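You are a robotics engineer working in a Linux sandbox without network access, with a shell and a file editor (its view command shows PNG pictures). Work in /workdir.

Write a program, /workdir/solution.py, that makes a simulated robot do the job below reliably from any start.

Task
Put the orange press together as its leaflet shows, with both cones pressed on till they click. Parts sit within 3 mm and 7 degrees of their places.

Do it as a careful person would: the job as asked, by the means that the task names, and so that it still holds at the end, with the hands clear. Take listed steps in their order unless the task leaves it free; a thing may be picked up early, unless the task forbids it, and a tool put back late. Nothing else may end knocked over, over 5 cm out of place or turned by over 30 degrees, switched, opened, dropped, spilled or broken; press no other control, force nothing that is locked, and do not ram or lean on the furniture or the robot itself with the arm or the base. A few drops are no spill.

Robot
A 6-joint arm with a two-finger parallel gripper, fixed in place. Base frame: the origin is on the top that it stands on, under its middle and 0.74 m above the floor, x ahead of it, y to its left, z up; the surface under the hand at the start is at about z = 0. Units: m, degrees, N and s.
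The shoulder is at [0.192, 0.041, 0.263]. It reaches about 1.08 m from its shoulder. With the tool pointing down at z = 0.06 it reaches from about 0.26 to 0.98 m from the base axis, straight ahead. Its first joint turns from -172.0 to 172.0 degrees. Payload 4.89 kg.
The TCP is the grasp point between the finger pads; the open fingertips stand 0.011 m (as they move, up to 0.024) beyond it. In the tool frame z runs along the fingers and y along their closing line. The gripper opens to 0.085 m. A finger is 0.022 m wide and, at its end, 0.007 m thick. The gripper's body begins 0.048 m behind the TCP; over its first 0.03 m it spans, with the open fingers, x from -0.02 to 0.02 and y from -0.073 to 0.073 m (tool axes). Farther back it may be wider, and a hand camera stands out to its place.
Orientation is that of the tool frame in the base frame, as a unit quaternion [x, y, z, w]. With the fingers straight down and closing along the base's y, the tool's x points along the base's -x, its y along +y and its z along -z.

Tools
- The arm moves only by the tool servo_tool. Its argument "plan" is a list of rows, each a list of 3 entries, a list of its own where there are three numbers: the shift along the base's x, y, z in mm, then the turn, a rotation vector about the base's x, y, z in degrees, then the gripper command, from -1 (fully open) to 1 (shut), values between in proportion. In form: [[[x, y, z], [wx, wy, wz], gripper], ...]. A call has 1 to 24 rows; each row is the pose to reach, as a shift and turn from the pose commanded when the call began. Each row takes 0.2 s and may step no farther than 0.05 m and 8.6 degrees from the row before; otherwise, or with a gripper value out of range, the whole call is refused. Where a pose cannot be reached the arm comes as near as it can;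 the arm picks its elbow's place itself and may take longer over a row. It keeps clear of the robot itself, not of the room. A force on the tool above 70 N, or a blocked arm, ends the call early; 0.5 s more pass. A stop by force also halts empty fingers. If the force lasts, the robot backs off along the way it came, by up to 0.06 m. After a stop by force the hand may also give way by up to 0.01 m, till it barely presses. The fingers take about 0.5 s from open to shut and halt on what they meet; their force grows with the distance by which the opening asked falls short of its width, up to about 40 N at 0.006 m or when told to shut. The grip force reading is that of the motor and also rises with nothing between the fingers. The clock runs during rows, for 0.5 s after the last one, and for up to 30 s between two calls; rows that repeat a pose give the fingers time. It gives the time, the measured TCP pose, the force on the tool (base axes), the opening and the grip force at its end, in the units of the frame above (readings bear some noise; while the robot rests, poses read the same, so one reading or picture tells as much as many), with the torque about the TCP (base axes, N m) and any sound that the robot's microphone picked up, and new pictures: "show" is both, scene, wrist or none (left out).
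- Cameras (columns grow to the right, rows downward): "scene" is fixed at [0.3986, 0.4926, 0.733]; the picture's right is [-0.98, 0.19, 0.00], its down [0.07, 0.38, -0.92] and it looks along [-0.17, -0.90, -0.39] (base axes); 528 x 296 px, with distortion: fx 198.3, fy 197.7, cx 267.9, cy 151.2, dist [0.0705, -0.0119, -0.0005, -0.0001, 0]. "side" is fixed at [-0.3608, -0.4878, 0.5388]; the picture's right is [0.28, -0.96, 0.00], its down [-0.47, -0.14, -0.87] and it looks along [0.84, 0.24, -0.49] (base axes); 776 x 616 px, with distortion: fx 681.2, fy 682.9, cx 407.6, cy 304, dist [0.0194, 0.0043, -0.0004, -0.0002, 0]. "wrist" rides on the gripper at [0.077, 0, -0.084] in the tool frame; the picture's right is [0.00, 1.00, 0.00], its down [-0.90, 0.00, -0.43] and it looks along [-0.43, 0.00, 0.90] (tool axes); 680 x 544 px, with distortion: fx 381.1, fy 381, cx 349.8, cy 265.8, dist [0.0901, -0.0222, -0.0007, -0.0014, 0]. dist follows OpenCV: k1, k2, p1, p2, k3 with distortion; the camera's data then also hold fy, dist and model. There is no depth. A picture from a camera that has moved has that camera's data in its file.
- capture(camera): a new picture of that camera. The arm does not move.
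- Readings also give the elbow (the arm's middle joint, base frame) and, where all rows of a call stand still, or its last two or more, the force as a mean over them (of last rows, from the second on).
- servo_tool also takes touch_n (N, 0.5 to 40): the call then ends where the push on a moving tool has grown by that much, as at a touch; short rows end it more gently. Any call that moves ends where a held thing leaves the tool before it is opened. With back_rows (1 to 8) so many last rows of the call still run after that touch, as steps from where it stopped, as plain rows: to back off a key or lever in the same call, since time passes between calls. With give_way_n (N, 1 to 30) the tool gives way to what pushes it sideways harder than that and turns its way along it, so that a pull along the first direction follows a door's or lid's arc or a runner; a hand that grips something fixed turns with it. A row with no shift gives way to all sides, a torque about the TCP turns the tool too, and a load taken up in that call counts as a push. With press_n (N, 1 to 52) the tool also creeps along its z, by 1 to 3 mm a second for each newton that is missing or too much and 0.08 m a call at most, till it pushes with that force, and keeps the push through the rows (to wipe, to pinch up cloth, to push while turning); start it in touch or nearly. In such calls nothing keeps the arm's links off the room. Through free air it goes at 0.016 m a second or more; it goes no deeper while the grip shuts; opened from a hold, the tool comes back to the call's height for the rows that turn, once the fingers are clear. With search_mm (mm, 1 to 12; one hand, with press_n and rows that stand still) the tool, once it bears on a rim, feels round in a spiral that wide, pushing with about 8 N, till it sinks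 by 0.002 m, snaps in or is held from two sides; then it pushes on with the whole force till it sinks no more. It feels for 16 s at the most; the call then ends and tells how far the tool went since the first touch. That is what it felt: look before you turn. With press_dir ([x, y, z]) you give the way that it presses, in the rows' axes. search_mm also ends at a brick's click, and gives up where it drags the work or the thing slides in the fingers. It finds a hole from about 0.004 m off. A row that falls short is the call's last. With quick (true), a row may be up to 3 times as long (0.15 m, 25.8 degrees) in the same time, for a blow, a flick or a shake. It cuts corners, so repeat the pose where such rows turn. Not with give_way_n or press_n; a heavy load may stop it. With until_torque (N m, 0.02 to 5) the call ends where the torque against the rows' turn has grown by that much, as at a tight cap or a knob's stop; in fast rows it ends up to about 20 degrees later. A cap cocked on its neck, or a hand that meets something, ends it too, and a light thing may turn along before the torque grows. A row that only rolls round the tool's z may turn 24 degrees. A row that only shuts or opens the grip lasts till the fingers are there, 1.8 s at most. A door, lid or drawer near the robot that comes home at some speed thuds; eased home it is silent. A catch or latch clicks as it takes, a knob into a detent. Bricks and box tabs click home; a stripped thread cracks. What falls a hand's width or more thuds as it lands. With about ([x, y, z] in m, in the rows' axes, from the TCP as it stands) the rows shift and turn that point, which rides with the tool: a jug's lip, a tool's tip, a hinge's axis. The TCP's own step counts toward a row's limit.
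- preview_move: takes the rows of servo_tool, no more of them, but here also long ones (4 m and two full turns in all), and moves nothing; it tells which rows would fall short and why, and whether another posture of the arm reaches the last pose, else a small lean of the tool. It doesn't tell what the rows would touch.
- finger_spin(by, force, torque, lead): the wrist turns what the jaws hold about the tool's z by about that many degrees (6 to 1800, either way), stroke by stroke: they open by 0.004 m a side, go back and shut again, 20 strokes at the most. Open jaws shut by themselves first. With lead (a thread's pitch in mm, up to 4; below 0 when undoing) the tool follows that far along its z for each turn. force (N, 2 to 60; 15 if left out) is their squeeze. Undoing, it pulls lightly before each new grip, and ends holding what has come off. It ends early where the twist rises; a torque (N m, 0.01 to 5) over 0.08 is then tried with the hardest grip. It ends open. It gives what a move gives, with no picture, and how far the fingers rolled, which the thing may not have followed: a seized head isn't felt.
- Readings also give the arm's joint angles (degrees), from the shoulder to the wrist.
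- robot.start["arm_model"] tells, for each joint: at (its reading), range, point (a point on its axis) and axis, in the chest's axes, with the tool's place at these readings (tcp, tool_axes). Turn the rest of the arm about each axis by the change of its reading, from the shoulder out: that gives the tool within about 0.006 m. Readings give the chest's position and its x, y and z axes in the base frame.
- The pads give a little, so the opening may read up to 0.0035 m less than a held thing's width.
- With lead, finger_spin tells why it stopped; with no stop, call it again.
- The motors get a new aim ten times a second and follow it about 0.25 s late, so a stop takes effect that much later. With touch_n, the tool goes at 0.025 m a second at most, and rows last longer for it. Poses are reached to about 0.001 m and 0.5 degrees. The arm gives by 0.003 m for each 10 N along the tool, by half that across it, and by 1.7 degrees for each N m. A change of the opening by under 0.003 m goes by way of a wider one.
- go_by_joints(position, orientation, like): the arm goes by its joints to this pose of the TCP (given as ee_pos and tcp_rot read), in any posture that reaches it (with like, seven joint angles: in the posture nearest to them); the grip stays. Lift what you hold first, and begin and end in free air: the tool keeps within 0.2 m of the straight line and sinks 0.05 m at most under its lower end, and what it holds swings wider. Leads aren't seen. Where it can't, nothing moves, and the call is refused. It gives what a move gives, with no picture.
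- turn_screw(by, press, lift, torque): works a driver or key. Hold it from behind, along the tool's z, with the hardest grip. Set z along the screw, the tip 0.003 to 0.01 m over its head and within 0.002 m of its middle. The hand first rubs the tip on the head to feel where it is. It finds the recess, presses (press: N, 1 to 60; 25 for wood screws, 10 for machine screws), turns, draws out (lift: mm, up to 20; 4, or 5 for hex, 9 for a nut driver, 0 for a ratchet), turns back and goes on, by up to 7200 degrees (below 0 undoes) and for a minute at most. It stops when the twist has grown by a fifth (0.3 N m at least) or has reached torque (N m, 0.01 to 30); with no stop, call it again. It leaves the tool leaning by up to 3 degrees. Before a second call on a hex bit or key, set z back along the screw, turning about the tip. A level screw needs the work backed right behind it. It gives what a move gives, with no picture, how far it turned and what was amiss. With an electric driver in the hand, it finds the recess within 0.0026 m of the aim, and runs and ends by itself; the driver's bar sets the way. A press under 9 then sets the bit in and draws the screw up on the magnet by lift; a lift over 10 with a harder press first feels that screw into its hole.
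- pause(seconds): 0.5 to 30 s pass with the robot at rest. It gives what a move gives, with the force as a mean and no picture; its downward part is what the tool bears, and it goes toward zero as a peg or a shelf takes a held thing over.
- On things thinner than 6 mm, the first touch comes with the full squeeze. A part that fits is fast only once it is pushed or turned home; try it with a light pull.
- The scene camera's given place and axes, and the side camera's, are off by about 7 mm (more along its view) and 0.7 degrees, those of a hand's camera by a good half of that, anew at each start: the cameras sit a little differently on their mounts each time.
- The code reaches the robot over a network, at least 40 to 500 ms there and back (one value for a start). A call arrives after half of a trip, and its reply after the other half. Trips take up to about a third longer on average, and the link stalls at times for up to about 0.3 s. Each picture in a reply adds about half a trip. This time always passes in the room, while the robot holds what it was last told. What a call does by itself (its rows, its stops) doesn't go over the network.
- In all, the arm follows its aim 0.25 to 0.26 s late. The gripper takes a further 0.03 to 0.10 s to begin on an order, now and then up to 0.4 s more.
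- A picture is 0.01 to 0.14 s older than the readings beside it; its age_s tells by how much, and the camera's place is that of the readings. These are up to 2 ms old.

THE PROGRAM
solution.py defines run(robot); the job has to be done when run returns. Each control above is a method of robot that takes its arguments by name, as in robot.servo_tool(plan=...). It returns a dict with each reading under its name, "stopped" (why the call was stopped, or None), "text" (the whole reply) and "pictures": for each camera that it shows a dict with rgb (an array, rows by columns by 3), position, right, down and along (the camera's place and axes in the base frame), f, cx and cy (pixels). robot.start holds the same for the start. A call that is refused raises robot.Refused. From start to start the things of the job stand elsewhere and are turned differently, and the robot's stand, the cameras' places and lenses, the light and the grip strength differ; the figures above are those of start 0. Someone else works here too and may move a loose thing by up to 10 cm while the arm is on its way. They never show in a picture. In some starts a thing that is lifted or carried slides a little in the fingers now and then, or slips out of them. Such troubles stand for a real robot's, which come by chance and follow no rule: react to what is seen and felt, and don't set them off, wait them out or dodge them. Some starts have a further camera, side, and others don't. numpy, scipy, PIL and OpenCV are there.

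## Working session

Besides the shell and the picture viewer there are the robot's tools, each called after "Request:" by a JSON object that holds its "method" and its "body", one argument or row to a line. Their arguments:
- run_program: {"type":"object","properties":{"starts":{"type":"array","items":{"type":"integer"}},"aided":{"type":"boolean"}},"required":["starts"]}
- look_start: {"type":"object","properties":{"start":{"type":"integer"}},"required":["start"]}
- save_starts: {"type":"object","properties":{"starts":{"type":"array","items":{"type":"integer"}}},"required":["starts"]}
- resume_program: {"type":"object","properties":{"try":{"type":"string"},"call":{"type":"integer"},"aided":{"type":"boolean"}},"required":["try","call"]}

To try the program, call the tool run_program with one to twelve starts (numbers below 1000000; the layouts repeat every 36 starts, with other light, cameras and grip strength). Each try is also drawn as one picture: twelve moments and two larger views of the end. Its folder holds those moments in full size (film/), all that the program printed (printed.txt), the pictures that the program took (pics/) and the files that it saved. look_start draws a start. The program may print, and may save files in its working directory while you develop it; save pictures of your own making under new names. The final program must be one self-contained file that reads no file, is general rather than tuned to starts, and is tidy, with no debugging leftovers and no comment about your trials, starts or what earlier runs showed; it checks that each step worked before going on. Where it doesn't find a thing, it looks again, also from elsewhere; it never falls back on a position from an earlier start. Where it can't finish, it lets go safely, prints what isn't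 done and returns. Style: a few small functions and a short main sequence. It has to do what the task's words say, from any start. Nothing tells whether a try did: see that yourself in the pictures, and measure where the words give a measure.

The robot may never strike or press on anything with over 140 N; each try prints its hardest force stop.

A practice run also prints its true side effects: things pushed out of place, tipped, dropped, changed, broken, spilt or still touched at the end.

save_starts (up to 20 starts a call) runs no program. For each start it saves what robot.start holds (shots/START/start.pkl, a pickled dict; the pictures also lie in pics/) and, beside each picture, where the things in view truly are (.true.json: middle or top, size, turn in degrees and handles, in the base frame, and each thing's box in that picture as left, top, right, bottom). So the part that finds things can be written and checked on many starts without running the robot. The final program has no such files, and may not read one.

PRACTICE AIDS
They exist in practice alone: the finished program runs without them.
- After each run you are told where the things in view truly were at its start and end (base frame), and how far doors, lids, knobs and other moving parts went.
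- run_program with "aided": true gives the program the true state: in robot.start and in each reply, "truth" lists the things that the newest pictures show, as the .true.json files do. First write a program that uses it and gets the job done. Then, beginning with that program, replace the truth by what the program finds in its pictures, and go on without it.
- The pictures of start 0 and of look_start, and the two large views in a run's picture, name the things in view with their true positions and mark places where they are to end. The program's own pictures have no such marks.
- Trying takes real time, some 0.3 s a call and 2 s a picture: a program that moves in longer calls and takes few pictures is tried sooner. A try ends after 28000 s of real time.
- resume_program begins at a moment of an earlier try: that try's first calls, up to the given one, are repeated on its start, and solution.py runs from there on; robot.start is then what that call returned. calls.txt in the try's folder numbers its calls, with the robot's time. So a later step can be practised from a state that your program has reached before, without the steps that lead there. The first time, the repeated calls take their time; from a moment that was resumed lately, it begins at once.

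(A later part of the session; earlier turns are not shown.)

Request:
{"method": "run_program", "body": {
  "starts": [249,250,251,252,253,254]
}}

```text
start 249: the program ran to its end; ended at 653 s after 297 calls; force stops 0; side effects: none; picture: runs/049_start249/film.png
truly, at the start (base frame, m): press motor middle [0.526, -0.213, 0.04], turned 175.0 degrees; juice jug middle [0.728, -0.24, 0.044], turned -180.0 degrees; drive spindle middle [0.375, -0.249, 0.056], turned -180.0 degrees; pulp disc middle [0.902, -0.304, 0.019], turned -170.0 degrees; strainer basket middle [0.434, -0.426, 0.027], turned -4.0 degrees; pulp sweeper middle [0.712, -0.395, 0.021], turned -160.0 degrees; dust cover middle [0.195, -0.264, 0.053], turned -180.0 degrees; small cone middle [0.255, -0.39, 0.029], turned -89.0 degrees; large cone middle [0.919, -0.173, 0.034], turned 72.0 degrees; parts board middle [0.787, -0.309, 0.004], turned -180.0 degrees
truly, at the end (base frame, m): press motor middle [0.526, -0.213, 0.04], turned 175.0 degrees; juice jug middle [0.508, -0.211, 0.104], turned 176.0 degrees; drive spindle middle [0.526, -0.213, 0.116], turned 176.0 degrees; pulp disc middle [0.526, -0.213, 0.123], turned 175.0 degrees; strainer basket middle [0.527, -0.212, 0.136], turned 22.0 degrees; pulp sweeper middle [0.525, -0.213, 0.137], turned 176.0 degrees; dust cover middle [0.526, -0.213, 0.188], turned -155.0 degrees; small cone middle [0.526, -0.213, 0.171], turned -64.0 degrees; large cone middle [0.526, -0.213, 0.179], turned 68.0 degrees; parts board middle [0.275, -0.334, 0.016], turned 180.0 degrees
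The press is put together.

start 250: the program ran to its end; ended at 579 s after 289 calls; force stops 0; side effects: none; picture: runs/049_start250/film.png
truly, at the start (base frame, m): press motor middle [0.48, -0.284, 0.04], turned 180.0 degrees; juice jug middle [0.7, -0.124, 0.042], turned 100.0 degrees; drive spindle middle [0.317, -0.193, 0.056], turned 178.0 degrees; pulp disc middle [0.888, -0.332, 0.019], turned -153.0 degrees; strainer basket middle [0.348, -0.508, 0.019], turned -38.0 degrees; pulp sweeper middle [0.664, -0.374, 0.021], turned -159.0 degrees; dust cover middle [0.153, -0.289, 0.053], turned -117.0 degrees; small cone middle [0.151, -0.487, 0.021], turned 145.0 degrees; large cone middle [0.906, -0.165, 0.031], turned -25.0 degrees; parts board middle [0.214, -0.274, 0.016], turned 178.0 degrees
truly, at the end (base frame, m): press motor middle [0.48, -0.284, 0.04], turned 180.0 degrees; juice jug middle [0.462, -0.285, 0.104], turned -180.0 degrees; drive spindle middle [0.48, -0.284, 0.116], turned -179.0 degrees; pulp disc middle [0.48, -0.285, 0.123], turned -150.0 degrees; strainer basket middle [0.48, -0.284, 0.136], turned -9.0 degrees; pulp sweeper middle [0.48, -0.284, 0.137], turned -179.0 degrees; dust cover middle [0.48, -0.284, 0.188], turned -86.0 degrees; small cone middle [0.48, -0.284, 0.171], turned -153.0 degrees; large cone middle [0.48, -0.284, 0.179], turned -53.0 degrees; parts board middle [0.214, -0.274, 0.016], turned 178.0 degrees
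The press is put together.

start 251: the program ran to its end; ended at 588 s after 289 calls; force stops 0; side effects: none; picture: runs/049_start251/film.png
truly, at the start (base frame, m): press motor middle [0.576, 0.103, 0.04], turned -135.0 degrees; juice jug middle [0.617, 0.319, 0.044], turned -29.0 degrees; drive spindle middle [0.415, 0.039, 0.056], turned -135.0 degrees; pulp disc middle [0.876, 0.291, 0.019], turned -135.0 degrees; strainer basket middle [0.481, -0.114, 0.027], turned -107.0 degrees; pulp sweeper middle [0.763, 0.17, 0.021], turned -115.0 degrees; dust cover middle [0.277, -0.236, 0.05], turned -99.0 degrees; small cone middle [0.377, 0.148, 0.021], turned -43.0 degrees; large cone middle [0.843, 0.416, 0.034], turned 90.0 degrees; parts board middle [0.405, -0.091, 0.016], turned -135.0 degrees
truly, at the end (base frame, m): press motor middle [0.576, 0.103, 0.04], turned -135.0 degrees; juice jug middle [0.562, 0.09, 0.104], turned -135.0 degrees; drive spindle middle [0.575, 0.103, 0.116], turned -135.0 degrees; pulp disc middle [0.575, 0.103, 0.123], turned -105.0 degrees; strainer basket middle [0.576, 0.103, 0.136], turned -92.0 degrees; pulp sweeper middle [0.575, 0.104, 0.137], turned -135.0 degrees; dust cover middle [0.575, 0.103, 0.188], turned -85.0 degrees; small cone middle [0.575, 0.103, 0.171], turned -58.0 degrees; large cone middle [0.575, 0.103, 0.179], turned 74.0 degrees; parts board middle [0.405, -0.091, 0.016], turned -135.0 degrees
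The press is put together.

start 252: the program ran to its end; ended at 542 s after 290 calls; force stops 0; side effects: none; picture: runs/049_start252/film.png
truly, at the start (base frame, m): press motor middle [0.53, -0.334, 0.04], turned 180.0 degrees; juice jug middle [0.752, -0.166, 0.042], turned 76.0 degrees; drive spindle middle [0.375, -0.249, 0.056], turned 180.0 degrees; pulp disc middle [0.873, -0.407, 0.019], turned -179.0 degrees; strainer basket middle [0.337, -0.455, 0.027], turned 155.0 degrees; pulp sweeper middle [0.701, -0.375, 0.021], turned 68.0 degrees; dust cover middle [0.195, -0.264, 0.053], turned 180.0 degrees; small cone middle [0.122, -0.504, 0.025], turned 80.0 degrees; large cone middle [1.056, -0.326, 0.026], turned -35.0 degrees; parts board middle [0.275, -0.334, 0.016], turned 180.0 degrees
truly, at the end (base frame, m): press motor middle [0.53, -0.334, 0.04], turned 180.0 degrees; juice jug middle [0.512, -0.335, 0.104], turned -180.0 degrees; drive spindle middle [0.53, -0.334, 0.116], turned 180.0 degrees; pulp disc middle [0.53, -0.335, 0.123], turned -179.0 degrees; strainer basket middle [0.53, -0.334, 0.136], turned -175.0 degrees; pulp sweeper middle [0.53, -0.334, 0.137], turned 90.0 degrees; dust cover middle [0.53, -0.334, 0.188], turned -150.0 degrees; small cone middle [0.53, -0.334, 0.171], turned 140.0 degrees; large cone middle [0.53, -0.334, 0.179], turned -35.0 degrees; parts board middle [0.275, -0.334, 0.016], turned -180.0 degrees
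The press is put together.

start 253: the program ran to its end; ended at 603 s after 293 calls; force stops 0; side effects: none; picture: runs/049_start253/film.png
truly, at the start (base frame, m): press motor middle [0.536, -0.343, 0.04], turned 172.0 degrees; juice jug middle [0.772, -0.152, 0.042], turned -179.0 degrees; drive spindle middle [0.365, -0.267, 0.056], turned -179.0 degrees; pulp disc middle [0.925, -0.369, 0.019], turned -40.0 degrees; strainer basket middle [0.345, -0.533, 0.024], turned -84.0 degrees; pulp sweeper middle [0.737, -0.387, 0.021], turned 165.0 degrees; dust cover middle [0.271, -0.269, 0.053], turned 93.0 degrees; small cone middle [0.094, -0.512, 0.025], turned 158.0 degrees; large cone middle [0.931, -0.187, 0.034], turned -8.0 degrees; parts board middle [0.793, -0.32, 0.004], turned 180.0 degrees
truly, at the end (base frame, m): press motor middle [0.536, -0.343, 0.04], turned 172.0 degrees; juice jug middle [0.519, -0.34, 0.104], turned 173.0 degrees; drive spindle middle [0.536, -0.343, 0.116], turned 172.0 degrees; pulp disc middle [0.538, -0.343, 0.123], turned -38.0 degrees; strainer basket middle [0.537, -0.343, 0.136], turned -37.0 degrees; pulp sweeper middle [0.537, -0.343, 0.137], turned 172.0 degrees; dust cover middle [0.537, -0.342, 0.188], turned 112.0 degrees; small cone middle [0.536, -0.343, 0.171], turned -123.0 degrees; large cone middle [0.536, -0.343, 0.179], turned -46.0 degrees; parts board middle [0.267, -0.353, 0.016], turned -179.0 degrees
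The press is put together.

start 254: the program ran to its end; ended at 598 s after 316 calls; force stops 0; side effects: none; picture: runs/049_start254/film.png
truly, at the start (base frame, m): press motor middle [0.534, -0.342, 0.04], turned -179.0 degrees; juice jug middle [0.539, -0.138, 0.036], turned 80.0 degrees; drive spindle middle [0.366, -0.266, 0.056], turned -180.0 degrees; pulp disc middle [0.875, -0.414, 0.019], turned 180.0 degrees; strainer basket middle [0.341, -0.417, 0.027], turned -180.0 degrees; pulp sweeper middle [0.758, -0.205, 0.021], turned -82.0 degrees; dust cover middle [0.325, -0.166, 0.05], turned 86.0 degrees; small cone middle [0.195, -0.49, 0.029], turned 17.0 degrees; large cone middle [0.928, -0.187, 0.032], turned -136.0 degrees
truly, at the end (base frame, m): press motor middle [0.534, -0.342, 0.04], turned -179.0 degrees; juice jug middle [0.516, -0.341, 0.104], turned 179.0 degrees; drive spindle middle [0.533, -0.342, 0.116], turned 180.0 degrees; pulp disc middle [0.534, -0.341, 0.123], turned -179.0 degrees; strainer basket middle [0.534, -0.342, 0.136], turned -154.0 degrees; pulp sweeper middle [0.533, -0.342, 0.137], turned -90.0 degrees; dust cover middle [0.534, -0.342, 0.188], turned 83.0 degrees; small cone middle [0.533, -0.342, 0.171], turned 48.0 degrees; large cone middle [0.533, -0.342, 0.179], turned 136.0 degrees; parts board middle [0.266, -0.351, 0.016], turned -180.0 degrees
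The press is put together.
```

View /workdir/runs/049_start254/film.png

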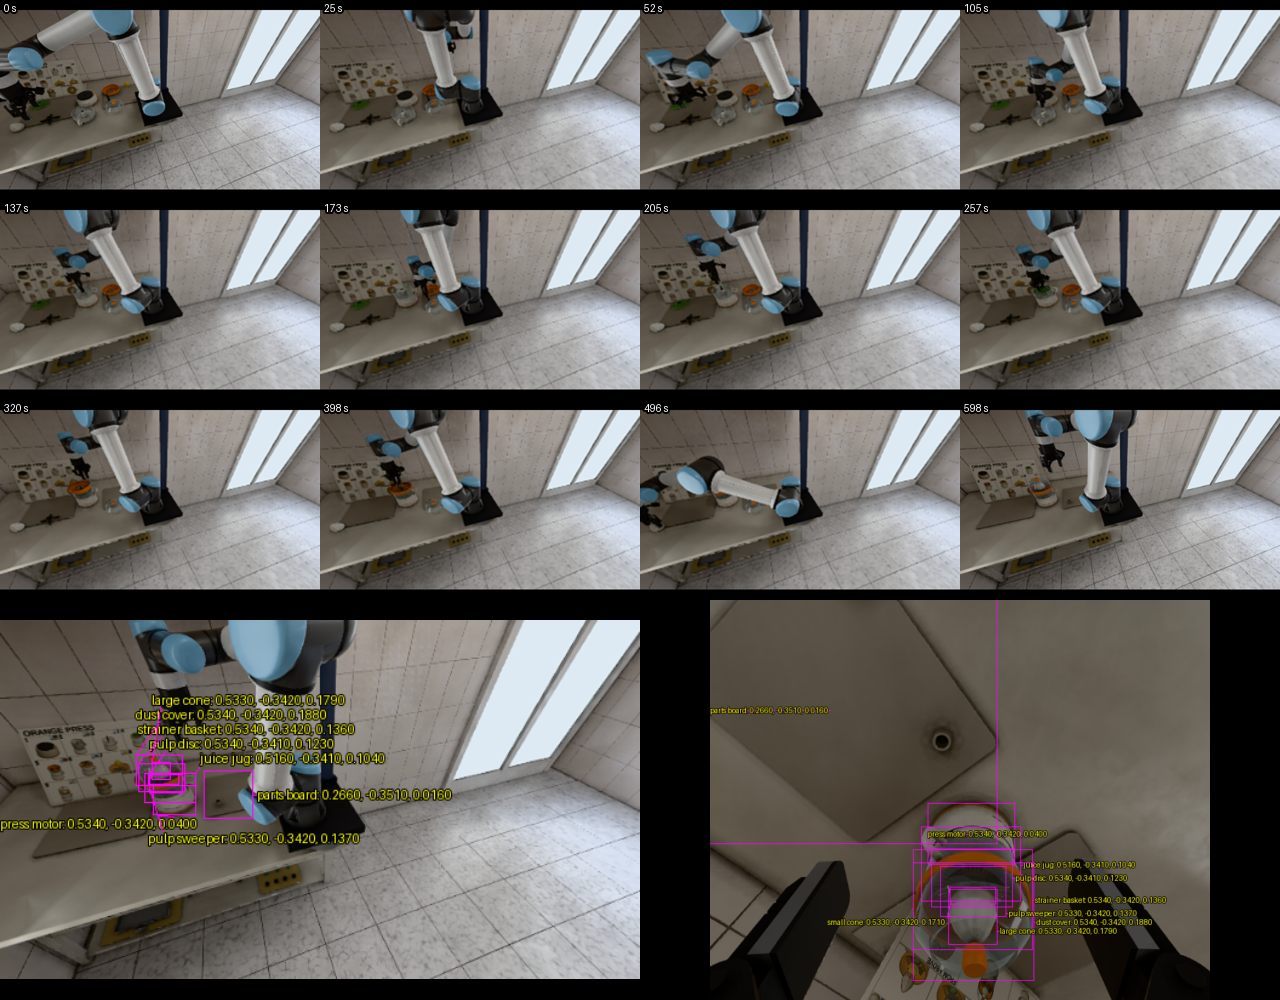

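```bash
cd /workdir && cmp solution.py runs/049_start254/solution.py && cmp solution.py runs/047_start237/solution.py && echo "solution.py is the tried file"; grep -c "fingers are empty" runs/04[789]_*/printed.txt | grep -v ":0"; grep -l "No click" runs/04[789]_*/printed.txt; grep -l "put together" runs/04[789]_*/printed.txt | wc -l
```

```text
solution.py is the tried file
runs/047_start237/printed.txt:1
runs/047_start239/printed.txt:2
runs/048_start243/printed.txt:3
runs/048_start244/printed.txt:11
runs/048_start245/printed.txt:1
17
```

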